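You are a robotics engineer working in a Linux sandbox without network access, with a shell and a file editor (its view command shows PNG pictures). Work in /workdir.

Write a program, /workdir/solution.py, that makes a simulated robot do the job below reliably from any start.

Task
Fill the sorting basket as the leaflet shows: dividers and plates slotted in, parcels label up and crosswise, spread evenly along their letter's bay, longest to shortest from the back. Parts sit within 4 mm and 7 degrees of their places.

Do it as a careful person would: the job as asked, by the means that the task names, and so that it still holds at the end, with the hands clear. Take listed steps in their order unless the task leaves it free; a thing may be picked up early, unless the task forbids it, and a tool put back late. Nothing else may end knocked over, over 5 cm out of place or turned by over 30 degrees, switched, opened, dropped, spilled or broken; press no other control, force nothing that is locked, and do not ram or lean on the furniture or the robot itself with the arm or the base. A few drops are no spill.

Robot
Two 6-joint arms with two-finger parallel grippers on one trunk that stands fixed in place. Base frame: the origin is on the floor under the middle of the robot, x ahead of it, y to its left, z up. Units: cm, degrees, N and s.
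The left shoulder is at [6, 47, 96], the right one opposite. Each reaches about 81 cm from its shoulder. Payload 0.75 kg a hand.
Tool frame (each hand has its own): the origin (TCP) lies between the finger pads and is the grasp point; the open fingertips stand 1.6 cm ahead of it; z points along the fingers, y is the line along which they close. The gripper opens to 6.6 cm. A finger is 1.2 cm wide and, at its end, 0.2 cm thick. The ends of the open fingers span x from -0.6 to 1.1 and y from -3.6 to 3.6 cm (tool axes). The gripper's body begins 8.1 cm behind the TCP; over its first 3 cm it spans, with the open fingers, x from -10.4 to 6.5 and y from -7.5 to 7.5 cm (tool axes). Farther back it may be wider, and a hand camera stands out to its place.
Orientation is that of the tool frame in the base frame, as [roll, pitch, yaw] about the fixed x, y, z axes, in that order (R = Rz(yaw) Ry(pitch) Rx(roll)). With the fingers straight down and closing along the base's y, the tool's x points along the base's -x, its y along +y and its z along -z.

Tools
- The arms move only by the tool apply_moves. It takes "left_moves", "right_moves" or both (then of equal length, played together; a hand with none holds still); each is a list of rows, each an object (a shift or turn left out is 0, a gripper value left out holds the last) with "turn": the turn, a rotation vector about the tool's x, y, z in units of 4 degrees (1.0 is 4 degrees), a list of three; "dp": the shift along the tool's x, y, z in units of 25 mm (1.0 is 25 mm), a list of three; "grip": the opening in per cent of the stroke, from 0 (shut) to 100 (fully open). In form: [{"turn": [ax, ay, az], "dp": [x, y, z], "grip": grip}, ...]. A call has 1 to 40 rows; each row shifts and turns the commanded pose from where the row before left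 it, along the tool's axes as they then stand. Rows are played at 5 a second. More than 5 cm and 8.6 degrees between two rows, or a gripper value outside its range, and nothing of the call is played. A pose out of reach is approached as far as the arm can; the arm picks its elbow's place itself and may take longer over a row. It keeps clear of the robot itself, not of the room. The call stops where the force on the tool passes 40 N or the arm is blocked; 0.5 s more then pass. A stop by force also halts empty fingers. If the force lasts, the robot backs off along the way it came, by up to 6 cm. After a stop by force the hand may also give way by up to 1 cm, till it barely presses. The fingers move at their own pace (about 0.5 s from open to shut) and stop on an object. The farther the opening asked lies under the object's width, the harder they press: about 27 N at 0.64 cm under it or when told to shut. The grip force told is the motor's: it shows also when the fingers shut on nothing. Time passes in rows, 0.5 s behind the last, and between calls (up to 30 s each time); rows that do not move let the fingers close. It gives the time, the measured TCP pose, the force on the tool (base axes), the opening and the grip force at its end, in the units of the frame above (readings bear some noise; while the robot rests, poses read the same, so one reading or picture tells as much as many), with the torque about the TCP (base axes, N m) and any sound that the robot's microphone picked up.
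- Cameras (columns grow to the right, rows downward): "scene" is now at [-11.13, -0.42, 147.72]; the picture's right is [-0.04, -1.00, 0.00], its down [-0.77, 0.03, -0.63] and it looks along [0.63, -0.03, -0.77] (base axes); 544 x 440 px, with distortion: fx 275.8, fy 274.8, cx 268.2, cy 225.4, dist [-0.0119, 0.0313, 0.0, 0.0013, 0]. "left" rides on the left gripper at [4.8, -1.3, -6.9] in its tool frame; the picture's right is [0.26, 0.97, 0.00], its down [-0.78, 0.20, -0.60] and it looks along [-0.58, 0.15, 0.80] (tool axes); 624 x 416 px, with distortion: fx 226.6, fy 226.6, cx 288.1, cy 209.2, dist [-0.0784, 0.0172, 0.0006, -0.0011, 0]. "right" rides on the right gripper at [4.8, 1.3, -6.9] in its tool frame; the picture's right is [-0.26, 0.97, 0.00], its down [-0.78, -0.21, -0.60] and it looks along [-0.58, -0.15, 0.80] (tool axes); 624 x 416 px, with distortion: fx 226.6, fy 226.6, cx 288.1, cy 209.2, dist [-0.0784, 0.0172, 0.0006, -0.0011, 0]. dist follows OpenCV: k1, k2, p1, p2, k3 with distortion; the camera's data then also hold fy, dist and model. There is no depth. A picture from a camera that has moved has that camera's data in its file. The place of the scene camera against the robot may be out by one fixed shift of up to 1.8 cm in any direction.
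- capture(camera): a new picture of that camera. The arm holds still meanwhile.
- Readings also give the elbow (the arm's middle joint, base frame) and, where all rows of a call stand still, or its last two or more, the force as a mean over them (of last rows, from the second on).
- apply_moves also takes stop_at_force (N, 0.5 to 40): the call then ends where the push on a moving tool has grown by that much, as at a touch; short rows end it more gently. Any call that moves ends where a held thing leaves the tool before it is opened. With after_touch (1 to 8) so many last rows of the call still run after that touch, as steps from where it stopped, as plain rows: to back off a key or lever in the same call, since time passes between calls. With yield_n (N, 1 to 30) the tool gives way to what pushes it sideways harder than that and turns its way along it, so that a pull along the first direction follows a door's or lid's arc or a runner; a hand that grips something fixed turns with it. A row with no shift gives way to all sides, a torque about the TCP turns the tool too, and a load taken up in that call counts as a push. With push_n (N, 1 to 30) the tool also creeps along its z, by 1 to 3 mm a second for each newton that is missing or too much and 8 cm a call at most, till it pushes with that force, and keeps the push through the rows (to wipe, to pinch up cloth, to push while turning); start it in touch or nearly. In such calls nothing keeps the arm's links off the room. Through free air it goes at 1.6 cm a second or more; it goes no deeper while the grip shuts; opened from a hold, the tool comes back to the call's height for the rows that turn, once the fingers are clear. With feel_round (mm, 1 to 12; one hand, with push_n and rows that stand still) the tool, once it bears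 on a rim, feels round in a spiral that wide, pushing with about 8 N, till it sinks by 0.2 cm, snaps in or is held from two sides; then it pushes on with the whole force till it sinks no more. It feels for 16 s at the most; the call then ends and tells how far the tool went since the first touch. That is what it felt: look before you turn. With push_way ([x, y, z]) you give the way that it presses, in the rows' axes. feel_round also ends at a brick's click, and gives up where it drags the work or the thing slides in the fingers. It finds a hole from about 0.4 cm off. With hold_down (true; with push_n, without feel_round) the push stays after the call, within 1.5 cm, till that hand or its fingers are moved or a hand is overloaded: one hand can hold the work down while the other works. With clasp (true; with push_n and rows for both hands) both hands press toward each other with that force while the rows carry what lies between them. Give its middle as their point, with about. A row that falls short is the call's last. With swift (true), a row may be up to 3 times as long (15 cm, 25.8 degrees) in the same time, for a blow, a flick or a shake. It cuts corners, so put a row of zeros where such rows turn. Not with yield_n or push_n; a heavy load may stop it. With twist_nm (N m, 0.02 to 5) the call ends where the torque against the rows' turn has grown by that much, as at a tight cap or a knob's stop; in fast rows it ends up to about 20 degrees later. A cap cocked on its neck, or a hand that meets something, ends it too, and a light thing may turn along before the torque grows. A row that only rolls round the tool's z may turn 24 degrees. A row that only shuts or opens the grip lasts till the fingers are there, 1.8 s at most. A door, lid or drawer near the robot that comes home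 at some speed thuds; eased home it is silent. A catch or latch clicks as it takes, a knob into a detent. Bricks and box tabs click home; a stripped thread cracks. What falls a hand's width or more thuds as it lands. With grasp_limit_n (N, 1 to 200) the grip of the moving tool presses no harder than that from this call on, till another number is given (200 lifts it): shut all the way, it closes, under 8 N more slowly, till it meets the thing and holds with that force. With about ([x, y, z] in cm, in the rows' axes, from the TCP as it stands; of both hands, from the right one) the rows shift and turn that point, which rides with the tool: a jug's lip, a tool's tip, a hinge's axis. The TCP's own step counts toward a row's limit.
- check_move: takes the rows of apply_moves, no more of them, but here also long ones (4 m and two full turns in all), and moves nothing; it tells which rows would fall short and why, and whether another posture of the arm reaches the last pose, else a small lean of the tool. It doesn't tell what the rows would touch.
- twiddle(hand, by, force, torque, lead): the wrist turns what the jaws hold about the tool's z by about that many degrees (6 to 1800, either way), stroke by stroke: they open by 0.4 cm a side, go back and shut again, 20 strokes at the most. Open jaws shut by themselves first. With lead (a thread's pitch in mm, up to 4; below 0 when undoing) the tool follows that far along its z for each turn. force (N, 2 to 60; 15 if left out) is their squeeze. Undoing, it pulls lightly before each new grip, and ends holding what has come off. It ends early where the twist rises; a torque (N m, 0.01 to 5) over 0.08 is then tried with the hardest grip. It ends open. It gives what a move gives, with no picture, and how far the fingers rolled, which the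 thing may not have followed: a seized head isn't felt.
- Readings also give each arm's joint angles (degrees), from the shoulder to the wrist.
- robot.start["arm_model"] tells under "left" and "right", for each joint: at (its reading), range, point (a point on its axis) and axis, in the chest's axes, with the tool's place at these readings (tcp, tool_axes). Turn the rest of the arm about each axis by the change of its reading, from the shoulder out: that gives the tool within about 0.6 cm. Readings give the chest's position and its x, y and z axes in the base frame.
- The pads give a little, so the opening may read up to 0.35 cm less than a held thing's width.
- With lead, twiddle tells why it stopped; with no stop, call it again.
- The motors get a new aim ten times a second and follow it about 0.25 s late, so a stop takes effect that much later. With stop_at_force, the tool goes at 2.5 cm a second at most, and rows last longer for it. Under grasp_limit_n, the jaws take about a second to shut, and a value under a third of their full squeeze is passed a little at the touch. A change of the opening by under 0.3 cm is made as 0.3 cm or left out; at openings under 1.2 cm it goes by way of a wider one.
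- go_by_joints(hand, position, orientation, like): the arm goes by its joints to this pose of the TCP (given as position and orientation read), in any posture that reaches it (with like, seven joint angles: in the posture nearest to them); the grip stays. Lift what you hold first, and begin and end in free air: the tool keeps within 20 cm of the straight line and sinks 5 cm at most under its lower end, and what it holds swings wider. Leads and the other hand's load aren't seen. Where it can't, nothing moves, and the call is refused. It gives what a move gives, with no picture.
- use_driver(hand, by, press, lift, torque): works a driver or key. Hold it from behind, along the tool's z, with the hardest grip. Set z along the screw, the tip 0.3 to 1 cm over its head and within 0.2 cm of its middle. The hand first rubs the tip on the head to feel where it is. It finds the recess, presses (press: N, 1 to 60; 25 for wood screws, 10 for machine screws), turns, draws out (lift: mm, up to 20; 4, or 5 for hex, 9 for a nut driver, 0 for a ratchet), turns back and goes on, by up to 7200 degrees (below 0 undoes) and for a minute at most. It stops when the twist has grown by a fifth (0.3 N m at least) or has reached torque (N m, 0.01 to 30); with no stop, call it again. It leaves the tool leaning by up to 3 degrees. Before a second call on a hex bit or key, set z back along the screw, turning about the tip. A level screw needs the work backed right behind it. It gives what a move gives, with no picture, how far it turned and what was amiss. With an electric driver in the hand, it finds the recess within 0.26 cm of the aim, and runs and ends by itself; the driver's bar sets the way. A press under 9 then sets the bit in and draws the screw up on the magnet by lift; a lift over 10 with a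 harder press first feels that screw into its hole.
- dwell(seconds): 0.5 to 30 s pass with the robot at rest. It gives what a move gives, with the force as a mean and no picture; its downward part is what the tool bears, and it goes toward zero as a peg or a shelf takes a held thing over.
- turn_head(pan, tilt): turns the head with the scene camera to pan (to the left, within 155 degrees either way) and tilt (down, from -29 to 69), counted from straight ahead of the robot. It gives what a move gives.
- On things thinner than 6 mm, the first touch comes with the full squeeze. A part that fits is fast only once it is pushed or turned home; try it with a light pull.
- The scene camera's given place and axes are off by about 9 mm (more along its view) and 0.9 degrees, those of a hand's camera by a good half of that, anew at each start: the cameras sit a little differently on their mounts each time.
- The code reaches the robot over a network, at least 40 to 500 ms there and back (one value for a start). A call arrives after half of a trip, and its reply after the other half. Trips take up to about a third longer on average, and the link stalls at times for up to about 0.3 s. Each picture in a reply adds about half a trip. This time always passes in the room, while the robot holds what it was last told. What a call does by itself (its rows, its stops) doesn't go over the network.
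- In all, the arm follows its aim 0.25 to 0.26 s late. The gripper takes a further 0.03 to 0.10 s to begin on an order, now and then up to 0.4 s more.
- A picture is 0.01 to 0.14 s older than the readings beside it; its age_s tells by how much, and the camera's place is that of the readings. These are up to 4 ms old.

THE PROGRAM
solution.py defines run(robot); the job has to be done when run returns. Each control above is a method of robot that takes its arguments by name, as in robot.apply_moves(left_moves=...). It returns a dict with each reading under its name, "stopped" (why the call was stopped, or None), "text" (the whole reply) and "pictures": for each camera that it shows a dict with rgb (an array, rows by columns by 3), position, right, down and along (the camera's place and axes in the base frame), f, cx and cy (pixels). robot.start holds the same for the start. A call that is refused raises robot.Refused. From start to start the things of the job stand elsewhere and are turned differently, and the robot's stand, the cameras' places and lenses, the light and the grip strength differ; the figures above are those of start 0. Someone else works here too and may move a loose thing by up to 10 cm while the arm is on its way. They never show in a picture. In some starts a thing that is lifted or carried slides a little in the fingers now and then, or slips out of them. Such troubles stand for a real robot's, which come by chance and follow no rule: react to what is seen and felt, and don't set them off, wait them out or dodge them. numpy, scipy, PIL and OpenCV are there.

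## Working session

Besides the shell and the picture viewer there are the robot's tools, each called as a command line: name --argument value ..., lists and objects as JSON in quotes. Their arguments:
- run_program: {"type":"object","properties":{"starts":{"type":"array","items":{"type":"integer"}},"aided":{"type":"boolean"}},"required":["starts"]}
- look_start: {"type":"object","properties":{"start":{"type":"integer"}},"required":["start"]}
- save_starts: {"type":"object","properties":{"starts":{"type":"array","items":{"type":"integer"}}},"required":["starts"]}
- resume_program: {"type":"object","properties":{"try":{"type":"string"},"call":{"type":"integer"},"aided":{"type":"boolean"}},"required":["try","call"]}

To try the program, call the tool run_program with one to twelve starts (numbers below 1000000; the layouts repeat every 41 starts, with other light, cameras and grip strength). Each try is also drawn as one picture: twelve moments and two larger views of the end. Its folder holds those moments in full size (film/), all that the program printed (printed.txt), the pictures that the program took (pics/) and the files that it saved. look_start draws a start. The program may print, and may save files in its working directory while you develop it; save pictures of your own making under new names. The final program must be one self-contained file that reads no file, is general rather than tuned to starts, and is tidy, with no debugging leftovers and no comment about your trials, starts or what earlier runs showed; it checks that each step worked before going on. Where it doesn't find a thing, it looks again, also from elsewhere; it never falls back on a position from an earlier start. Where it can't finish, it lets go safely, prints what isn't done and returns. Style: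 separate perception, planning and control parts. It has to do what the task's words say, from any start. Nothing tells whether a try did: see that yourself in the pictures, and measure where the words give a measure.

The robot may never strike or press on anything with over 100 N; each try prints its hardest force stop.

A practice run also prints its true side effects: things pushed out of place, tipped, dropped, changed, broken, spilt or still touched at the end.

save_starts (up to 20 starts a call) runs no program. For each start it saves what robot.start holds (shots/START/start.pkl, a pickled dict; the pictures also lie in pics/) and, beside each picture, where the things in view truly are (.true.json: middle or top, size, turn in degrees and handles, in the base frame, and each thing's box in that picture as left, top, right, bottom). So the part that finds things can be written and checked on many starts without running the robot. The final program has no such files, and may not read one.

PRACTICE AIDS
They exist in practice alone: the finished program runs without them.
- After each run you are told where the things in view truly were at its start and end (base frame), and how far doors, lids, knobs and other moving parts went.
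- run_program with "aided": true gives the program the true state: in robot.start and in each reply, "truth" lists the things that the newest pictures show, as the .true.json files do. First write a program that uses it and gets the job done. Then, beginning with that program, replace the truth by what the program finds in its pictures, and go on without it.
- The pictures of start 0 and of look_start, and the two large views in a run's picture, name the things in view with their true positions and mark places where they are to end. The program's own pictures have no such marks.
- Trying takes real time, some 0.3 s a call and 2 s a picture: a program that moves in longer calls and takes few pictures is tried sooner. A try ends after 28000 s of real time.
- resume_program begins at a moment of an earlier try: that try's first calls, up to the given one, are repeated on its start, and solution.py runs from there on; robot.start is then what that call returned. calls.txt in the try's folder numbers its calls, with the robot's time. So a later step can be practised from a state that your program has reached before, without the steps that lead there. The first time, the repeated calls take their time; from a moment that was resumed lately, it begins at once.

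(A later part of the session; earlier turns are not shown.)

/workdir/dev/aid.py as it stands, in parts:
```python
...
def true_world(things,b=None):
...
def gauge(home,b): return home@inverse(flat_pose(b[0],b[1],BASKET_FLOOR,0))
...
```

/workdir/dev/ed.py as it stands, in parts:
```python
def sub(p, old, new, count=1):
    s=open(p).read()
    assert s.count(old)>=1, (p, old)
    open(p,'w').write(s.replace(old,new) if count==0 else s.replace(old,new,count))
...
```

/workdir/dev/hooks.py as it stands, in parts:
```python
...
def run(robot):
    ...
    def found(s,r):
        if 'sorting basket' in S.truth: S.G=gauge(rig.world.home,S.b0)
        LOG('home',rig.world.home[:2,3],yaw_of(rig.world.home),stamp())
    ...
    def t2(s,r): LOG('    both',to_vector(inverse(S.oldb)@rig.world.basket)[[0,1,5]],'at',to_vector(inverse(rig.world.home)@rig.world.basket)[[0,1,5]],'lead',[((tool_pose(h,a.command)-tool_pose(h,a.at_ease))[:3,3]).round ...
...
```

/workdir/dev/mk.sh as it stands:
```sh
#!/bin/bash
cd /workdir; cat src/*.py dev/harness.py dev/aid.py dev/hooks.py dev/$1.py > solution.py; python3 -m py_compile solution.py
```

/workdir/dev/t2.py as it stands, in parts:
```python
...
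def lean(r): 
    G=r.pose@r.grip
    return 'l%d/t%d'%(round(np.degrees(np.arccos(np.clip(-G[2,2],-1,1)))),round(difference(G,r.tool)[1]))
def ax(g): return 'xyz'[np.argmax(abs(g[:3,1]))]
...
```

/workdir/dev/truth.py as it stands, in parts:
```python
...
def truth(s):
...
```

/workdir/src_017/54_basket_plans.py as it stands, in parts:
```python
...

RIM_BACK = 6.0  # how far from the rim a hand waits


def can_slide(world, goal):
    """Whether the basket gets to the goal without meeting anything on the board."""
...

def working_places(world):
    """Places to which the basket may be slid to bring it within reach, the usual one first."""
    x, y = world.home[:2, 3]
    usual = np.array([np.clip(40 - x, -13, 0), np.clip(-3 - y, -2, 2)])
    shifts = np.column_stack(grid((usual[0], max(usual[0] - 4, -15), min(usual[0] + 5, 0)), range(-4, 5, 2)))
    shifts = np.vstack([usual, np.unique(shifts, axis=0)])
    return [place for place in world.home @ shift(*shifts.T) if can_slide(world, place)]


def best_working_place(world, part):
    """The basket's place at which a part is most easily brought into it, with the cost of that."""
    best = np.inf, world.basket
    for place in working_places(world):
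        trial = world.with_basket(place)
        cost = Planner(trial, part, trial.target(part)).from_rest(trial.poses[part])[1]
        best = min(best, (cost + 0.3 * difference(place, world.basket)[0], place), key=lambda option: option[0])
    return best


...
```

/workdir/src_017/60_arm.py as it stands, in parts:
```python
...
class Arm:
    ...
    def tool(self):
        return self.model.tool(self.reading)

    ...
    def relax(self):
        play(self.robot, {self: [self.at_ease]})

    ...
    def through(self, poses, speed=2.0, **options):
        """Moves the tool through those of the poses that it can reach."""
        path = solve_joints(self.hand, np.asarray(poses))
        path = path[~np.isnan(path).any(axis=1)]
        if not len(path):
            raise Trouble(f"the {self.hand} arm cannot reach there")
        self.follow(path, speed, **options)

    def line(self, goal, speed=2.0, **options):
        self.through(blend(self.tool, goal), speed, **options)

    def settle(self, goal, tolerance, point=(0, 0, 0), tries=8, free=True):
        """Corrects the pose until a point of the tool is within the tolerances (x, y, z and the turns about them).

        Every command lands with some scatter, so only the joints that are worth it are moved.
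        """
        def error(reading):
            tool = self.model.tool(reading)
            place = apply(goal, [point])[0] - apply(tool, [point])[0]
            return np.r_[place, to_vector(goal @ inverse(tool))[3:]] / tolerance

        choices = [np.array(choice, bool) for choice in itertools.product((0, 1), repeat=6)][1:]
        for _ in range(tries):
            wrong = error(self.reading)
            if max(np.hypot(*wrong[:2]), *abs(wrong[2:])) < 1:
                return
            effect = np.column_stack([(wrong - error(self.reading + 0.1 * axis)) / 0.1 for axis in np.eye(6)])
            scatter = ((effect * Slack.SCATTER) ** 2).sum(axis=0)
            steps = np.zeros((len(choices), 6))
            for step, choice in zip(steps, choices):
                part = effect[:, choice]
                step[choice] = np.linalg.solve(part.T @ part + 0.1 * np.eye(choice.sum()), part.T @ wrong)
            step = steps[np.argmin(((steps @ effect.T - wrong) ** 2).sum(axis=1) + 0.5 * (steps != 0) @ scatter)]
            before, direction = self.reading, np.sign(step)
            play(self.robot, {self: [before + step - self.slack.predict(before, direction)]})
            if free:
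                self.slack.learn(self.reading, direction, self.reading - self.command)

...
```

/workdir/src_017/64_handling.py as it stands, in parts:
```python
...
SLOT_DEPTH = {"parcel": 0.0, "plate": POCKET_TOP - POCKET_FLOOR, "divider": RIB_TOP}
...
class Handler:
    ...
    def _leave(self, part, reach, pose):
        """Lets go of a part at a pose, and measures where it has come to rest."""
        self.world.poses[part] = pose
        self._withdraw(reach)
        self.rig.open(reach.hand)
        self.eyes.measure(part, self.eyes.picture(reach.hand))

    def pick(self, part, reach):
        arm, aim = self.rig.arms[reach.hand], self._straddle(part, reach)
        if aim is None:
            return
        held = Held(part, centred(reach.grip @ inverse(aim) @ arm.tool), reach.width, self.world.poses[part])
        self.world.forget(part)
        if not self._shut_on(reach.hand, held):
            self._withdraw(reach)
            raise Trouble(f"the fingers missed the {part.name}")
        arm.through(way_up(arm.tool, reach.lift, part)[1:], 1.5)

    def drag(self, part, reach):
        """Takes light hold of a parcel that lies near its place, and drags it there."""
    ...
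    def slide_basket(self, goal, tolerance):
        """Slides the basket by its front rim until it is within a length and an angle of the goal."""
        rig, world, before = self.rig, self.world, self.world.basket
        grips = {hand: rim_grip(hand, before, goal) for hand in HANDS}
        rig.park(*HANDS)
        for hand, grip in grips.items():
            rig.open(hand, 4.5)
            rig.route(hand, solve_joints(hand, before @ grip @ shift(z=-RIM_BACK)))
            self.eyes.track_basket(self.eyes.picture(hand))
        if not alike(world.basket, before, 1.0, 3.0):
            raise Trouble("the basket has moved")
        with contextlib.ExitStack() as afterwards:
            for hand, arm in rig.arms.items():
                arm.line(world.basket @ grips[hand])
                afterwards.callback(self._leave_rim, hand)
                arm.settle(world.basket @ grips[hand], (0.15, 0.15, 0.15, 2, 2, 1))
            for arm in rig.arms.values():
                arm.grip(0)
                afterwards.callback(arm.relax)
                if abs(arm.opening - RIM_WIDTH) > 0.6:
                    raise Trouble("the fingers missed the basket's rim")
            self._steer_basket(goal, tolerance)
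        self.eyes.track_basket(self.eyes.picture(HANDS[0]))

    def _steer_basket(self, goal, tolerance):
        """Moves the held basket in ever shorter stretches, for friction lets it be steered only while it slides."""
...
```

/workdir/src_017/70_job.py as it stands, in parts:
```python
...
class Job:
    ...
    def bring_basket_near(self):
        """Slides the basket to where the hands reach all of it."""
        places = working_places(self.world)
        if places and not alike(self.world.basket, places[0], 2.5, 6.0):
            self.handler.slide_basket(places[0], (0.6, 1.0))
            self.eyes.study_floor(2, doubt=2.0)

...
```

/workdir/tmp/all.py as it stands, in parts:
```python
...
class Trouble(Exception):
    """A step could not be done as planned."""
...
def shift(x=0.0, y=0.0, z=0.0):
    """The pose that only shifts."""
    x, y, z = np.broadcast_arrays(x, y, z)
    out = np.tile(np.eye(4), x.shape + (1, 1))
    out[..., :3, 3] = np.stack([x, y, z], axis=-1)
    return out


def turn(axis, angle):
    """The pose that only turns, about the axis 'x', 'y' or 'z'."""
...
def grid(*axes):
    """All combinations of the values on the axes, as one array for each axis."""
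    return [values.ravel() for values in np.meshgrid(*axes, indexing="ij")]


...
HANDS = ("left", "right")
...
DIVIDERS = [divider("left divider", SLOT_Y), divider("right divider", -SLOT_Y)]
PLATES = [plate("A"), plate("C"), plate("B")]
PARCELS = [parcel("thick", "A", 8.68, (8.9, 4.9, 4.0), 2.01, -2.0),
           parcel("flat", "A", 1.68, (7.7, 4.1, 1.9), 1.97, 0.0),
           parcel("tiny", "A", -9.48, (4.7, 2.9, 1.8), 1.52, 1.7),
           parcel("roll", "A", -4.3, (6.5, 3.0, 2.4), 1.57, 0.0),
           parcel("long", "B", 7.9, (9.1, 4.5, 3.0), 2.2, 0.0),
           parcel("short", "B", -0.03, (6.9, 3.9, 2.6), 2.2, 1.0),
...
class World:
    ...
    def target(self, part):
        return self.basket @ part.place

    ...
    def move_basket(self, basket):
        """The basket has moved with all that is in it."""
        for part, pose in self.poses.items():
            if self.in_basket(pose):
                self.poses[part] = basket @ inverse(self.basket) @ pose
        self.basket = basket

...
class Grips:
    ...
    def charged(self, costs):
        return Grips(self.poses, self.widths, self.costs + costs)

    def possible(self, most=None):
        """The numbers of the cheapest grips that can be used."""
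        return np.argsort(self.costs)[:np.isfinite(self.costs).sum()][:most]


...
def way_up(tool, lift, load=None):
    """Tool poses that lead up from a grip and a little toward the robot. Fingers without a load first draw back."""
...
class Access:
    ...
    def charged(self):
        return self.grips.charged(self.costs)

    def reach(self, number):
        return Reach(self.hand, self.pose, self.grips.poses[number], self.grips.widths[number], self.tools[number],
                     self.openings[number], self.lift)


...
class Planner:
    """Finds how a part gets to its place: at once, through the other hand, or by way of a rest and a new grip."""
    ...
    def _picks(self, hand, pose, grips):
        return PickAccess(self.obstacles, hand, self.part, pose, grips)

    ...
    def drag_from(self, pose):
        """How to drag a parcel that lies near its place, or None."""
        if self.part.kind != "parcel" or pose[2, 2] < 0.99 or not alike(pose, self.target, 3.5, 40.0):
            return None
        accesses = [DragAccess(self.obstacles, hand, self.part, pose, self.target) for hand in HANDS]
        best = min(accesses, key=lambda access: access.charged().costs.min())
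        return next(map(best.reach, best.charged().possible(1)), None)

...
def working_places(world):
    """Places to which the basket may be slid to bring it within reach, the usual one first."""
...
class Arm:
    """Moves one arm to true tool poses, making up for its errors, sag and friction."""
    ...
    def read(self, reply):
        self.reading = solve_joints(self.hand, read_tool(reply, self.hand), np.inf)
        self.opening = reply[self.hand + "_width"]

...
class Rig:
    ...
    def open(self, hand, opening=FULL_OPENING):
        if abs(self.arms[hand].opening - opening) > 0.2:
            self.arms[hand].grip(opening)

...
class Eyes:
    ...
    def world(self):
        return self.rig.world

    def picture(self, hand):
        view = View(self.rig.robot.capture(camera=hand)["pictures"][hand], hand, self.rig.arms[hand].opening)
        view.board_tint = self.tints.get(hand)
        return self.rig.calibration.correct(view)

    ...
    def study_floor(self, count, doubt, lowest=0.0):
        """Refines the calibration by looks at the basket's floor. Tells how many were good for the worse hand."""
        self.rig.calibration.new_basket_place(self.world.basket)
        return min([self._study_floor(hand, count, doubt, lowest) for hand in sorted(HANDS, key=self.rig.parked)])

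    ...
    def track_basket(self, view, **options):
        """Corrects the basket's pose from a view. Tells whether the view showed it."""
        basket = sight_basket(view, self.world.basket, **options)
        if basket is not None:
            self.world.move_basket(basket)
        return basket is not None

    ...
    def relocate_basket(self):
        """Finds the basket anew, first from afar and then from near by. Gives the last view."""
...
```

```bash
cd /workdir && cat > tmp/pb.py <<'E'
exec(open('/workdir/dev/t2.py').read().split("if __name__")[0])
def leans(A):
    c=A.charged();n=c.possible();o={}
    for i in n:
        k=ax(c.poses[i])+lean(A.reach(i)).split('/')[0][1:];o.setdefault(k,round(float(c.costs[i]),1))
    return ' '.join('%s:%s'%kv for kv in sorted(o.items()))
for s in (10,4,0):
    T,b=truth(s);w=true_world(T.values(),b)
    w.basket=working_places(w)[0]
    for p in DIVIDERS+PLATES[:2]: w.poses[p]=w.target(p)
    p=PLATES[2];print(s)
    for d in [(-13,-2),(-15,-4),(-15,-2),(-15,0),(-15,2),(-15,4),(-17,-4),(-17,-2),(-17,0),(-17,2)]:
        w.move_basket(w.home@shift(*d))
        P=Planner(w,p,w.target(p))
        print(' ',d,'pick',leans(P._picks('right',w.poses[p],P.grips)),'| arrR',leans(P.arrival('right')),'| arrL',leans(P.arrival('left')))
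E
python3 tmp/pb.py; sed -n 1,147p src/20_robot.py
```

```text
10
  (-13, -2) pick x30:2.8 x40:2.4 | arrR  | arrL x40:3.9 x50:2.5 x60:2.7 x70:2.9 y50:4.4
  (-15, -4) pick x30:2.8 x40:2.4 x50:3.8 | arrR x60:3.2 x70:3.3 | arrL x50:2.5 x60:2.7 x70:2.9 y50:3.4
  (-15, -2) pick x30:2.8 x40:2.4 x50:2.5 | arrR x70:4.4 | arrL x40:2.4 x50:2.5 x60:2.7 x70:2.9 y40:3.2 y50:3.3
  (-15, 0) pick x30:2.8 x40:2.4 x50:2.5 x60:2.7 | arrR  | arrL x30:3.4 x40:2.3 x50:2.5 x60:2.7 x70:2.9 y40:1.2 y50:3.3
  (-15, 2) pick x30:2.8 x40:2.4 x50:2.5 x60:2.7 | arrR  | arrL x30:2.1 x40:2.3 x50:2.5 x60:2.7 x70:2.9 y30:3.3 y40:0.8 y50:3.3
  (-15, 4) pick x30:2.8 x40:2.4 x50:2.5 x60:2.7 | arrR  | arrL x20:3.4 x30:2.1 x40:2.3 x50:2.5 x60:2.7 x70:2.9 y30:1.3 y40:0.8 y50:3.3
  (-17, -4) pick x30:2.8 x40:2.4 x50:2.5 x60:3.0 | arrR x50:4.4 x60:2.8 x70:3.0 y50:3.7 | arrL x40:2.5 x50:2.5 x60:2.7 x70:2.9 y40:1.7 y50:3.3
  (-17, -2) pick x30:2.8 x40:2.4 x50:2.5 x60:2.7 | arrR x60:4.4 x70:3.6 | arrL x30:3.6 x40:2.3 x50:2.5 x60:2.7 x70:2.9 y30:5.7 y40:0.8 y50:3.3
  (-17, 0) pick x30:2.8 x40:2.4 x50:2.5 x60:2.7 | arrR  | arrL x30:2.1 x40:2.3 x50:2.5 x60:2.7 x70:2.9 y30:1.8 y40:0.8 y50:3.3
  (-17, 2) pick x30:2.8 x40:2.4 x50:2.5 x60:2.7 | arrR  | arrL x20:3.1 x30:2.1 x40:2.3 x50:2.5 x60:2.7 x70:2.9 y30:0.7 y40:0.8 y50:3.3
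4
  (-13, -2) pick x40:3.2 | arrR x70:4.3 | arrL 
  (-15, -4) pick x40:3.2 x50:4.1 | arrR x60:2.8 x70:3.0 | arrL 
  (-15, -2) pick x40:3.2 x50:2.9 | arrR x60:4.1 x70:3.5 | arrL 
  (-15, 0) pick x40:3.2 x50:2.9 x60:3.1 | arrR  | arrL x60:4.1 x70:3.5
  (-15, 2) pick x40:3.2 x50:2.9 x60:3.1 | arrR  | arrL x60:2.8 x70:3.0
  (-15, 4) pick x40:3.2 x50:2.9 x60:3.1 | arrR  | arrL x50:2.6 x60:2.7 x70:2.9
  (-17, -4) pick x40:3.2 x50:2.9 x60:3.4 | arrR x50:2.7 x60:2.7 x70:2.9 | arrL 
  (-17, -2) pick x40:3.2 x50:2.9 x60:3.1 | arrR x60:2.9 x70:3.1 | arrL x70:3.7
  (-17, 0) pick x40:3.2 x50:2.9 x60:3.1 | arrR x70:3.7 | arrL x60:2.9 x70:3.1
  (-17, 2) pick x40:3.2 x50:2.9 x60:3.1 | arrR  | arrL x50:2.7 x60:2.7 x70:2.9
0
  (-13, -2) pick x20:3.1 x30:2.2 x40:2.3 | arrR x50:4.1 x60:2.8 x70:3.0 | arrL x60:3.7 x70:3.4
  (-15, -4) pick x20:3.1 x30:2.2 x40:2.3 x50:4.1 | arrR x40:3.0 x50:2.5 x60:2.7 x70:2.9 y50:3.3 | arrL x70:3.7
  (-15, -2) pick x20:3.1 x30:2.2 x40:2.3 x50:2.8 | arrR x50:2.6 x60:2.7 x70:2.9 y50:3.8 | arrL x60:2.9 x70:3.1
  (-15, 0) pick x20:3.1 x30:2.2 x40:2.3 x50:2.8 x60:2.9 | arrR x60:2.9 x70:3.1 | arrL x50:2.6 x60:2.7 x70:2.9 y50:3.8
  (-15, 2) pick x20:3.1 x30:2.2 x40:2.3 x50:2.8 x60:2.9 | arrR x70:3.7 | arrL x40:3.0 x50:2.5 x60:2.7 x70:2.9 y50:3.3
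  (-15, 4) pick x20:3.1 x30:2.2 x40:2.3 x50:2.8 x60:2.9 | arrR  | arrL x40:2.3 x50:2.5 x60:2.7 x70:2.9 y40:2.0 y50:3.3
  (-17, -4) pick x20:3.1 x30:2.2 x40:2.3 x50:2.8 x60:3.2 | arrR x40:2.3 x50:2.5 x60:2.7 x70:2.9 y40:1.1 y50:3.3 | arrL x60:3.1 x70:3.2 y50:4.7
  (-17, -2) pick x20:3.1 x30:2.2 x40:2.3 x50:2.8 x60:2.9 | arrR x40:3.6 x50:2.5 x60:2.7 x70:2.9 y40:3.0 y50:3.3 | arrL x50:2.9 x60:2.7 x70:2.9 y50:3.3
  (-17, 0) pick x20:3.1 x30:2.2 x40:2.3 x50:2.8 x60:2.9 | arrR x50:2.9 x60:2.7 x70:2.9 y50:3.3 | arrL x40:3.6 x50:2.5 x60:2.7 x70:2.9 y40:3.0 y50:3.3
  (-17, 2) pick x20:3.1 x30:2.2 x40:2.3 x50:2.8 x60:2.9 | arrR x60:3.1 x70:3.2 y50:4.7 | arrL x40:2.3 x50:2.5 x60:2.7 x70:2.9 y40:1.1 y50:3.3
# ======================================================================================================================
# Model of the robot
# ======================================================================================================================

HANDS = ("left", "right")
SIDE = {"left": 1, "right": -1}
SHOULDER = {hand: np.array([6.0, 47.0 * SIDE[hand], 96.0]) for hand in HANDS}
ELBOW_OFFSET, UPPER_ARM, FOREARM, WRIST_TO_TCP = 5.96, 30.0, 30.0, 19.98
JOINT_LOW = np.array([-100.0, -95.0, 27.0, -130.0, 12.0, -170.0])
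JOINT_HIGH = np.array([100.0, 66.0, 160.0, 130.0, 120.0, 170.0])
JOINT_LEVER = np.array([1.0, 1.0, 0.6, 0.35, 0.35, 0.15])  # cm that the hand moves for one degree, roughly
LINK_MASSES = ((0.8, 1.6, 21.0), (0.79, 0.0, 10.6), (0.32, 0.0, 25.2), (0.41, 0.0, 4.6), (0.7, -2.0, 9.5))  # kg, x, z
PLATFORM_FRONT, PLATFORM_TOP = 20.0, 84.0

FULL_OPENING, FINGERTIP = 6.6, 1.6
# Cross-sections of a finger: z, least x, greatest x, and how far its outside lies beyond half the opening.
FINGER = np.array([(-7.4, -2.6, 2.6, 3.1), (-5.0, -2.6, 2.6, 2.7), (-4.0, -2.3, 2.3, 2.55), (-3.0, -2.1, 2.0, 2.15),
                   (-2.0, -1.8, 1.9, 1.75), (-1.0, -1.3, 1.6, 1.35), (0.0, -0.75, 1.25, 0.85), (1.0, -0.5, 0.85, 0.4),
                   (1.6, -0.35, 0.7, 0.15)])
# The corners of a finger's front end as its camera sees them: x, how far beyond half the opening, z.
FINGER_END = np.array([(0.8, 0.03, 1.6), (0.8, 0.18, 1.6), (-0.23, 0.03, 1.6),
                       (1.48, 0.45, -2.0), (1.48, 2.0, -2.0), (-1.58, 0.45, -2.0)])


def other(hand):
    return HANDS[1 - HANDS.index(hand)]


def read_tool(reply, hand):
    """The tool pose as the robot reads it."""
    rotation = Rotation.from_euler("xyz", reply[hand + "_orientation"], degrees=True)
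    return make_pose(rotation.as_matrix(), reply[hand + "_position"])


def link_frames(hand, joints):
    """The frames of the six links, each with its origin on its joint."""
    q, sign = np.moveaxis(np.asarray(joints, float), -1, 0), -SIDE[hand]
    steps = (shift(*SHOULDER[hand]) @ turn("z", sign * q[0]), turn("y", q[1]),
             shift(ELBOW_OFFSET, 0, UPPER_ARM) @ turn("y", q[2]), shift(z=FOREARM) @ turn("z", sign * q[3]),
             turn("y", q[4]), turn("z", sign * q[5]))
    return list(itertools.accumulate(steps, np.matmul))


def tool_pose(hand, joints):
    return link_frames(hand, joints)[-1] @ shift(z=WRIST_TO_TCP)


def solve_joints(hand, tool, excess=0.001):
    """The joint angles for a tool pose, with the elbow up; not a number where it is out of reach by the excess."""
    wrist = tool[..., :3, 3] - WRIST_TO_TCP * tool[..., :3, 2] - SHOULDER[hand]
    upper, bend = np.hypot(ELBOW_OFFSET, UPPER_ARM), np.arctan2(ELBOW_OFFSET, UPPER_ARM)
    cosine = ((wrist ** 2).sum(axis=-1) - upper ** 2 - FOREARM ** 2) / (2 * upper * FOREARM)
    elbow = np.arccos(np.where(abs(cosine) < 1 + excess, np.clip(cosine, -1, 1), np.nan))
    waist = np.arctan2(wrist[..., 1], wrist[..., 0])
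    shoulder = (np.arctan2(np.hypot(wrist[..., 0], wrist[..., 1]), wrist[..., 2]) - bend
                - np.arctan2(FOREARM * np.sin(elbow), upper + FOREARM * np.cos(elbow)))
    rest = inverse(turn("z", np.degrees(waist)) @ turn("y", np.degrees(shoulder + elbow + bend))) @ tool
    sign = -SIDE[hand]
    return np.degrees(np.stack([sign * waist, shoulder, elbow + bend,
                                sign * np.arctan2(rest[..., 1, 2], rest[..., 0, 2]),
                                np.arccos(np.clip(rest[..., 2, 2], -1, 1)),
                                sign * np.arctan2(rest[..., 2, 1], -rest[..., 2, 0])], axis=-1))


class ArmModel:
    """How an arm truly stands for what it reads, given the errors of its joints, base, gripper and camera mount."""

    DOUBT = np.array([[2.0] * 6, [0.3] * 5 + [0.01], [0.15] * 3 + [0.5] * 3, [0.5, 0.5, 1.0] + [0.5] * 3])

    def __init__(self, hand, told_mount, errors=np.zeros((4, 6))):
        self.hand, self.told_mount, self.errors = hand, told_mount, errors
        self.base = shift(*SHOULDER[hand]) @ from_vector(errors[1]) @ shift(*-SHOULDER[hand])
        self.gripper, self.mount = from_vector(errors[2]), told_mount @ from_vector(errors[3])

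    def tool(self, reading):
        return self.base @ tool_pose(self.hand, reading + self.errors[0]) @ self.gripper

    def joints(self, reading):
        """The joint angles at which a faultless arm has its tool where this one has."""
        return reading + wrap(solve_joints(self.hand, self.tool(reading), np.inf) - reading)

    def reading(self, joints):
        tool = inverse(self.base) @ tool_pose(self.hand, joints) @ inverse(self.gripper)
        return joints + wrap(solve_joints(self.hand, tool, np.inf) - self.errors[0] - joints)


def joint_room(joints):
    """The degrees left to the nearest end of a joint's working range, far below zero for a pose out of reach."""
    return np.nan_to_num(np.minimum(joints - JOINT_LOW, JOINT_HIGH - joints).min(axis=-1), nan=-99.0)


def gravity_moments(hand, joints):
    """The moment of the arm's weight about each joint, in kg cm."""
    frames, sign = link_frames(hand, joints), -SIDE[hand]
    moments = np.zeros(np.shape(joints))
    for link, (mass, x, z) in enumerate(LINK_MASSES, start=1):
        centre = (frames[link] @ [x, 0, z, 1])[..., :3]
        for joint in range(link + 1):
            axis = frames[joint][..., :3, 1] if joint in (1, 2, 4) else sign * frames[joint][..., :3, 2]
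            moments[..., joint] += mass * (np.cross(centre - frames[joint][..., :3, 3], [0, 0, -1]) * axis).sum(-1)
    return moments


def body_boxes(hand):
    """Boxes round the gripper's rail, camera, camera stalk, motor, rear housing and wrist, in the tool frame."""
    near, far = sorted((-0.3 * SIDE[hand], -2.7 * SIDE[hand]))
    return np.array([[(-2.1, -7.7, -9.8), (2.1, 7.7, -7.4)], [(4.2, near, -9.3), (6.4, far, -7.2)],
                     [(1.0, near, -11.0), (5.5, far, -8.6)], [(-6.0, -2.3, -13.7), (1.5, 2.3, -9.0)],
                     [(-11.5, -2.3, -13.7), (-6.0, 2.3, -9.7)], [(-2.8, -2.8, -23.0), (2.8, 2.8, -13.7)]])


def finger_section(z):
    return [np.interp(z, FINGER[:, 0], FINGER[:, k]) for k in (1, 2, 3)]


def finger_points(opening):
    """Points on the edges of both fingers, for one opening or for many."""
    z = np.r_[np.arange(-7.4, 0, 0.8), np.arange(0, FINGERTIP + 0.1, 0.4)]
    low, high, outside = finger_section(z)
    edges = ((low, 0 * z), (high, 0 * z), (low, outside), (high, outside), ((low + high) / 2, outside))
    points = np.vstack([np.column_stack([x, y, z]) for x, y in edges])
    points = points + np.multiply.outer(opening, [[0, 0.5, 0]])
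    return np.concatenate([points, points * [1, -1, 1]], axis=-2)


BODY_POINTS = {hand: np.vstack([box_edges(low, high, 0.8 if high[2] > -13 else 2.0) for low, high in body_boxes(hand)])
               for hand in HANDS}


def gripper_points(hand, opening):
    fingers = finger_points(opening)
    body = np.broadcast_to(BODY_POINTS[hand], fingers.shape[:-2] + BODY_POINTS[hand].shape)
    return np.concatenate([fingers, body], axis=-2)


def gripper_distance(hand, points, narrowest, widest):
    """The distance of points in the tool frame from a gripper whose fingers move between two openings."""
    x, y, z = np.moveaxis(points, -1, 0)
    low, high, outside = finger_section(z)
    beyond = np.stack([np.maximum(low - x, x - high), np.maximum(narrowest / 2 - abs(y), abs(y) - widest / 2 - outside),
                       np.maximum(FINGER[0, 0] - z, z - FINGERTIP)])
    distance = 0.93 * np.linalg.norm(np.maximum(beyond, 0), axis=0)
    for box in body_boxes(hand):
        distance = np.minimum(distance, box_distance(points, *box))
    return distance
```

```bash
cd /workdir && cat dev/ed.py dev/harness.py && cat > tmp/e1.py <<'E'
import sys;sys.path.insert(0,'/workdir/dev')
from ed import *
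p='src/54_basket_plans.py'
sub(p,'''RIM_BACK = 6.0  # how far from the rim a hand waits
''','''RIM_BACK = 6.0  # how far from the rim a hand waits
# How far the basket may come toward the robot, over the board's edge, and still stand firm while a part is put in.
FARTHEST_SLIDE = {"divider": 15.0, "plate": 17.0, "parcel": 15.0}
''')
sub(p,'''def working_places(world):''','''def working_places(world, kind="parcel"):''')
sub(p,'''    shifts = np.column_stack(grid((usual[0], max(usual[0] - 4, -15), min(usual[0] + 5, 0)), range(-4, 5, 2)))
''','''    shifts = np.column_stack(grid(np.clip(usual[0] + [0, -2, -4, 5], -FARTHEST_SLIDE[kind], 0), range(-4, 5, 2)))
''')
sub(p,'for place in working_places(world):\n        trial','for place in working_places(world, part.kind):\n        trial')
p='src/60_arm.py'
sub(p,'''    def settle(self''','''    def draw_up(self, height):
        """Raises the tool in steps so short that it cannot pull hard. Tells whether it got that high."""
        start = self.tool
        while (risen := (self.tool - start)[2, 3]) < height:
            self.line(shift(z=risen + 1.3) @ start, 0.9, free=False)
            if (self.tool - start)[2, 3] < risen + 0.4:
                self.relax()
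                return False
        return True

    def settle(self''')
p='src/64_handling.py'
sub(p,'''        arm.through(way_up(arm.tool, reach.lift, part)[1:], 1.5)

    def drag''','''        way = way_up(arm.tool, reach.lift, part)
        if not arm.draw_up(min(SLOT_DEPTH[part.kind], reach.lift - 2)):
            self._leave(part, reach, held.origin)
            raise Trouble(f"the {part.name} sticks")
        arm.through(way[way[:, 2, 3] > arm.tool[2, 3] + 0.3], 1.5)

    def drag''')
sub(p,'''            self._steer_basket(goal, tolerance)
        self.eyes.track_basket(self.eyes.picture(HANDS[0]))
''','''            self._steer_basket(goal, tolerance)
        self.eyes.relocate_basket()
''')
sub('src/70_job.py','study_floor(2, doubt=2.0)','study_floor(3, doubt=2.0)')
p='dev/hooks.py'
sub(p,'''        if 'sorting basket' in S.truth: S.G=gauge(rig.world.home,S.b0)''','''        if 'sorting basket' in S.truth: S.b0=S.truth['sorting basket']['centre'][:2];S.G=gauge(rig.world.home,S.b0)''')
E
python3 tmp/e1.py && (python3 dev/t2.py pl 14 10 4 0 7 2 9 14 22 > tmp/pl.txt 2>&1 & python3 dev/t2.py di 10 10 4 0 7 2 9 14 22 20 12 21 31 1 11 8 15 35 5 > tmp/di.txt 2>&1; wait; cat tmp/pl.txt tmp/di.txt)
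```

```text
def sub(p, old, new, count=1):
    s=open(p).read()
    assert s.count(old)>=1, (p, old)
    open(p,'w').write(s.replace(old,new) if count==0 else s.replace(old,new,count))
def between(p,a,b,new):
    s=open(p).read();i=s.index(a);j=s.index(b,i) if b else len(s)
    open(p,'w').write(s[:i]+new+s[j:])

# ---- dev harness
import pickle, time, traceback
np.set_printoptions(precision=2,suppress=True,linewidth=220)
T0=time.time()
def LOG(*a):
    with open('log.txt','a') as f: print(*a,file=f)
DOWN=np.diag([-1.,1,-1,1])
class Spy:
    """records every picture with the truth"""
    def __init__(s,robot): s.r=robot;s.start=robot.start;s.n=0;s.truth={};s.note('',robot.start);s.calls=0;s.tag='';s.rig=None;s.t=0
    def note(s,cam,r):
        for t in r.get('truth',[]):
            k=t['name']
            if 'divider' in k:
                old=[q for q in s.truth if 'divider' in q]
                k=min(old,key=lambda q:np.linalg.norm(np.subtract(s.truth[q]['centre'],t['centre']))) if len(old)==2 else 'divider%d'%len(old)
            s.truth[k]=t
    def __getattr__(s,k):
        f=getattr(s.r,k)
        if k=='Refused': return f
        def g(**a):
            s.calls+=1;r=f(**a);s.t=r.get('time_s',s.t)
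            if r.get('stopped'): LOG('  STOP',s.calls,r['stopped'])
            if k=='capture':
                cam=a['camera'];s.note(cam,r);s.last=r;rig=s.rig;d=dict(pic=r['pictures'][cam],cam=cam,truth=r.get('truth'),tag=s.tag,call=s.calls)
                if rig is not None and rig.world is not None:
                    w=rig.world
                    d.update(opening={h:rig.arms[h].opening for h in HANDS},tools={h:rig.arms[h].tool for h in HANDS},errors={h:m.errors for h,m in rig.calibration.models.items()},told_mount={h:m.told_mount for h,m in rig.calibration.models.items()},basket=w.basket,home=w.home,
                        poses={p.name:q for p,q in w.poses.items()},stands=list(w.stands),tints=dict(s.eyes.tints),held={h:v and (v.part.name,v.grip,v.width) for h,v in rig.held.items()})
                pickle.dump(d,open('v%03d.pkl'%s.n,'wb'));s.n+=1
            return r
        return g
10 [56.2  6. ] 5s C: SLIDE[-15.  -2.] 3 rx(l30/t0)->T(l30/t0) | B: SLIDE[-17.  -4.] 4 rx(l60/t0)->T(l60/t0)
4 [61.2  1. ] 8s A: SLIDE[-17.   0.] 21 rx(l30/t0)->R59,-10(l30/t0) 12 ry(l50/t0)>>ly->T(l50/t0) | B: SLIDE[-17.  -2.] 4 rx(l60/t0)->T(l60/t0)
0 [56.2  1. ] 3s B: SLIDE[-17.  -4.] 3 rx(l40/t0)->T(l40/t0)
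7 [56.2 -9. ] 1s 
2 [46.2  6. ] 1s 
9 [51.2  6. ] 1s 
14 [51.2  1. ] 1s 
22 [56.2 -4. ] 1s 
10 [56.2  6. ] 1s 
4 [61.2  1. ] 0s 
0 [56.2  1. ] 0s 
7 [56.2 -9. ] 0s 
2 [46.2  6. ] 1s 
9 [51.2  6. ] 1s 
14 [51.2  1. ] 0s 
22 [56.2 -4. ] 0s 
20 [ 41.2 -14. ] 0s 
12 [41.2 -9. ] 0s 
21 [41.2 -4. ] 0s 
31 [41.2  1. ] 0s 
1 [46.2 -9. ] 0s 
11 [46.2 -4. ] 0s 
8 [46.2  1. ] 0s 
15 [ 51.2 -14. ] 0s 
35 [51.2 -9. ] 0s 
5 [51.2 -4. ] 0s 
```

```bash
cd /workdir && grep -n "draw_up\|FARTHEST_SLIDE\|relocate_basket" src/*.py
(timeout 560 python3 dev/t2.py pa 16 10 4 0 7 2 9 14 22 20 > tmp/pa1.txt 2>&1 & timeout 560 python3 dev/t2.py pa 16 12 21 31 1 11 8 15 35 5 > tmp/pa2.txt 2>&1; wait; cat tmp/pa1.txt tmp/pa2.txt)
```

```text
src/54_basket_plans.py:7:FARTHEST_SLIDE = {"divider": 15.0, "plate": 17.0, "parcel": 15.0}
src/54_basket_plans.py:22:    shifts = np.column_stack(grid(np.clip(usual[0] + [0, -2, -4, 5], -FARTHEST_SLIDE[kind], 0), range(-4, 5, 2)))
src/60_arm.py:132:    def draw_up(self, height):
src/63_eyes.py:106:    def relocate_basket(self):
src/64_handling.py:77:        if not arm.draw_up(min(SLOT_DEPTH[part.kind], reach.lift - 2)):
src/64_handling.py:195:        self.eyes.relocate_basket()
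src/70_job.py:32:                self.eyes.relocate_basket()
src/70_job.py:116:        view = self.eyes.relocate_basket()
10 [56.2  6. ] 12s 
4 [61.2  1. ] 102s stubby: SLIDE[-15.   4.] 16 lx(l40/t0)->R48,40(l40/t0) 7 ly(l20/t0)->T(l20/t13)
0 [56.2  1. ] 18s stubby: 19 ly(l30/t0)>>ry->R43,-29(l40/t0) 3 ry(l0/t0)->T(l0/t13)
7 [56.2 -9. ] 10s tiny: 16 lx(l30/t0)->R58,27(l30/t0) 4 ly(l0/t0)->T(l0/t13)
2 [46.2  6. ] 8s 
9 [51.2  6. ] 10s 
14 [51.2  1. ] 19s stubby: 23 lx(l10/t0)->R44,31(l10/t0) 16 ly(l60/t0)>>ry->T(l10/t13)
22 [56.2 -4. ] 15s stubby: 17 ly(l20/t0)>>ry->R43,-31(l50/t0) 3 ry(l0/t0)->T(l0/t13)
20 [ 41.2 -14. ] 14s slim: 19 ly(l40/t0)>>ry->R37,-44(l30/t0) 2 ry(l0/t0)->T(l0/t13)
12 [41.2 -9. ] 17s 
21 [41.2 -4. ] 16s stubby: 18 ly(l20/t0)>>ry->R37,-31(l50/t0) 3 ry(l0/t0)->T(l0/t13)
31 [41.2  1. ] 11s stubby: FAIL
1 [46.2 -9. ] 20s stubby: 17 ly(l60/t0)>>ry->R42,-36(l10/t0) 3 ry(l0/t0)->T(l0/t13)
11 [46.2 -4. ] 20s stubby: 17 ly(l50/t0)>>ry->R42,-31(l20/t0) 3 ry(l0/t0)->T(l0/t13)
8 [46.2  1. ] 16s stubby: 19 ly(l50/t0)>>ry->R42,-29(l20/t0) 3 ry(l0/t0)->T(l0/t13)
15 [ 51.2 -14. ] 18s tiny: 18 lx(l30/t7)->R53,25(l30/t0) 4 ly(l0/t0)->T(l0/t13) | stubby: 17 ly(l40/t0)>>ry->R47,-41(l30/t0) 3 ry(l0/t0)->T(l0/t13)
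35 [51.2 -9. ] 15s stubby: 17 ly(l40/t0)>>ry->R44,-36(l30/t0) 3 ry(l0/t0)->T(l0/t13)
5 [51.2 -4. ] 15s stubby: 17 ly(l50/t0)>>ry->R44,-31(l20/t0) 3 ry(l0/t0)->T(l0/t13)
```

```bash
cd /workdir && cat > tmp/dr.py <<'E'
exec(open('/workdir/dev/t2.py').read().split("if __name__")[0])
rng=np.random.default_rng(0)
for s in map(int,sys.argv[1:]):
    T,b=truth(s);w=true_world(T.values(),b)
    if b[0]>43: w.basket=working_places(w)[0]
    for p in DIVIDERS+PLATES: w.poses[p]=w.target(p)
    for full in (0,1):
        out=[];t0=time.time()
        for p in PARCELS:
            row=[]
            for d in ((.45,0,0),(-.45,0,0),(0,.4,5)):
                w.poses[p]=shift(d[0],d[1])@w.target(p)@turn('z',d[2])
                r=Planner(w,p,w.target(p)).drag_from(w.poses[p])
                row.append('NONE' if r is None else r.hand[0]+ax(r.grip)+lean(r))
            w.poses[p]=w.target(p)
            out.append(p.name.split()[0]+':'+','.join(row))
        print(s,full,'%.0fs'%(time.time()-t0),' '.join(out),flush=True)
E
(python3 tmp/dr.py 4 12 > tmp/d1.txt 2>&1 & python3 tmp/dr.py 10 0 > tmp/d2.txt 2>&1; wait; cat tmp/d1.txt tmp/d2.txt)
```

```text
4 0 12s thick:lyl0/t19,lyl0/t19,lyl0/t19 flat:lyl0/t7,lyl0/t7,lyl0/t7 tiny:NONE,NONE,NONE roll:lyl0/t0,lyl0/t0,lyl10/t0 long:NONE,ryl20/t19,NONE short:ryl20/t0,ryl20/t0,ryl20/t0 slim:ryl10/t13,NONE,ryl10/t13 wide:ryl0/t13,ryl0/t13,ryl0/t13 square:ryl0/t0,ryl0/t0,ryl0/t0 stubby:ryl0/t7,ryl0/t13,ryl0/t13
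4 1 11s thick:lyl0/t19,lyl0/t13,lyl0/t19 flat:lyl0/t7,lyl0/t7,lyl0/t7 tiny:NONE,NONE,NONE roll:lyl0/t0,lyl0/t0,lyl10/t0 long:NONE,NONE,NONE short:ryl20/t0,ryl20/t0,ryl20/t0 slim:ryl10/t13,NONE,ryl10/t13 wide:NONE,NONE,NONE square:ryl0/t0,ryl0/t0,ryl0/t0 stubby:ryl0/t7,ryl0/t13,ryl0/t13
12 0 12s thick:lyl0/t19,lyl0/t19,ryl10/t19 flat:lyl0/t7,lyl0/t7,lyl0/t7 tiny:NONE,NONE,NONE roll:lyl0/t0,lyl0/t0,ryl10/t0 long:ryl0/t13,ryl0/t13,ryl0/t13 short:ryl0/t0,ryl0/t0,ryl0/t0 slim:ryl0/t13,ryl0/t13,ryl0/t13 wide:ryl0/t13,ryl0/t13,ryl0/t13 square:ryl0/t0,ryl0/t0,ryl0/t0 stubby:ryl0/t7,ryl0/t13,ryl0/t13
12 1 13s thick:lyl0/t19,ryl10/t13,lyl0/t19 flat:lyl0/t7,lyl0/t7,lyl0/t7 tiny:NONE,NONE,NONE roll:lyl0/t0,lyl0/t0,ryl10/t0 long:ryl0/t13,ryl0/t13,ryl0/t13 short:ryl0/t0,ryl0/t0,ryl0/t0 slim:ryl0/t13,ryl0/t13,ryl0/t13 wide:NONE,NONE,NONE square:ryl0/t0,ryl0/t0,ryl0/t0 stubby:ryl0/t7,ryl0/t13,ryl0/t13
10 0 13s thick:lyl0/t19,lyl0/t19,lyl10/t19 flat:lyl0/t7,lyl0/t7,lyl0/t7 tiny:NONE,NONE,NONE roll:lyl0/t0,lyl0/t0,lyl10/t0 long:lyl10/t13,lyl0/t13,lyl0/t13 short:lyl0/t0,lyl0/t0,lyl0/t0 slim:lyl0/t13,lyl0/t13,lyl0/t13 wide:ryl0/t13,ryl0/t13,ryl0/t13 square:ryl0/t0,ryl0/t0,ryl0/t0 stubby:ryl0/t7,ryl0/t13,ryl0/t13
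10 1 12s thick:lyl0/t19,lyl0/t13,lyl0/t19 flat:lyl0/t7,lyl0/t7,lyl0/t7 tiny:NONE,NONE,NONE roll:lyl0/t0,lyl0/t0,lyl10/t0 long:lyl10/t13,lyl0/t13,lyl0/t13 short:lyl0/t0,lyl0/t0,lyl0/t0 slim:lyl0/t13,lyl0/t13,lyl0/t13 wide:NONE,NONE,NONE square:ryl0/t0,ryl0/t0,ryl0/t0 stubby:ryl0/t7,ryl0/t13,ryl0/t13
0 0 12s thick:lyl0/t19,lyl0/t19,lyl0/t19 flat:lyl0/t7,lyl0/t7,lyl0/t7 tiny:NONE,NONE,NONE roll:lyl0/t0,lyl0/t0,lyl10/t0 long:ryl10/t13,ryl10/t13,ryl10/t13 short:ryl10/t0,ryl10/t0,ryl10/t0 slim:ryl0/t13,ryl0/t13,ryl0/t13 wide:ryl0/t13,ryl0/t13,ryl0/t13 square:ryl0/t0,ryl0/t0,ryl0/t0 stubby:ryl0/t7,ryl0/t13,ryl0/t13
0 1 12s thick:lyl0/t19,lyl0/t13,lyl0/t19 flat:lyl0/t7,lyl0/t7,lyl0/t7 tiny:NONE,NONE,NONE roll:lyl0/t0,lyl0/t0,lyl10/t0 long:ryl10/t13,ryl10/t13,ryl10/t13 short:ryl10/t0,ryl10/t0,ryl10/t0 slim:ryl0/t13,ryl0/t13,ryl0/t13 wide:NONE,NONE,NONE square:ryl0/t0,ryl0/t0,ryl0/t0 stubby:ryl0/t7,ryl0/t13,ryl0/t13
```

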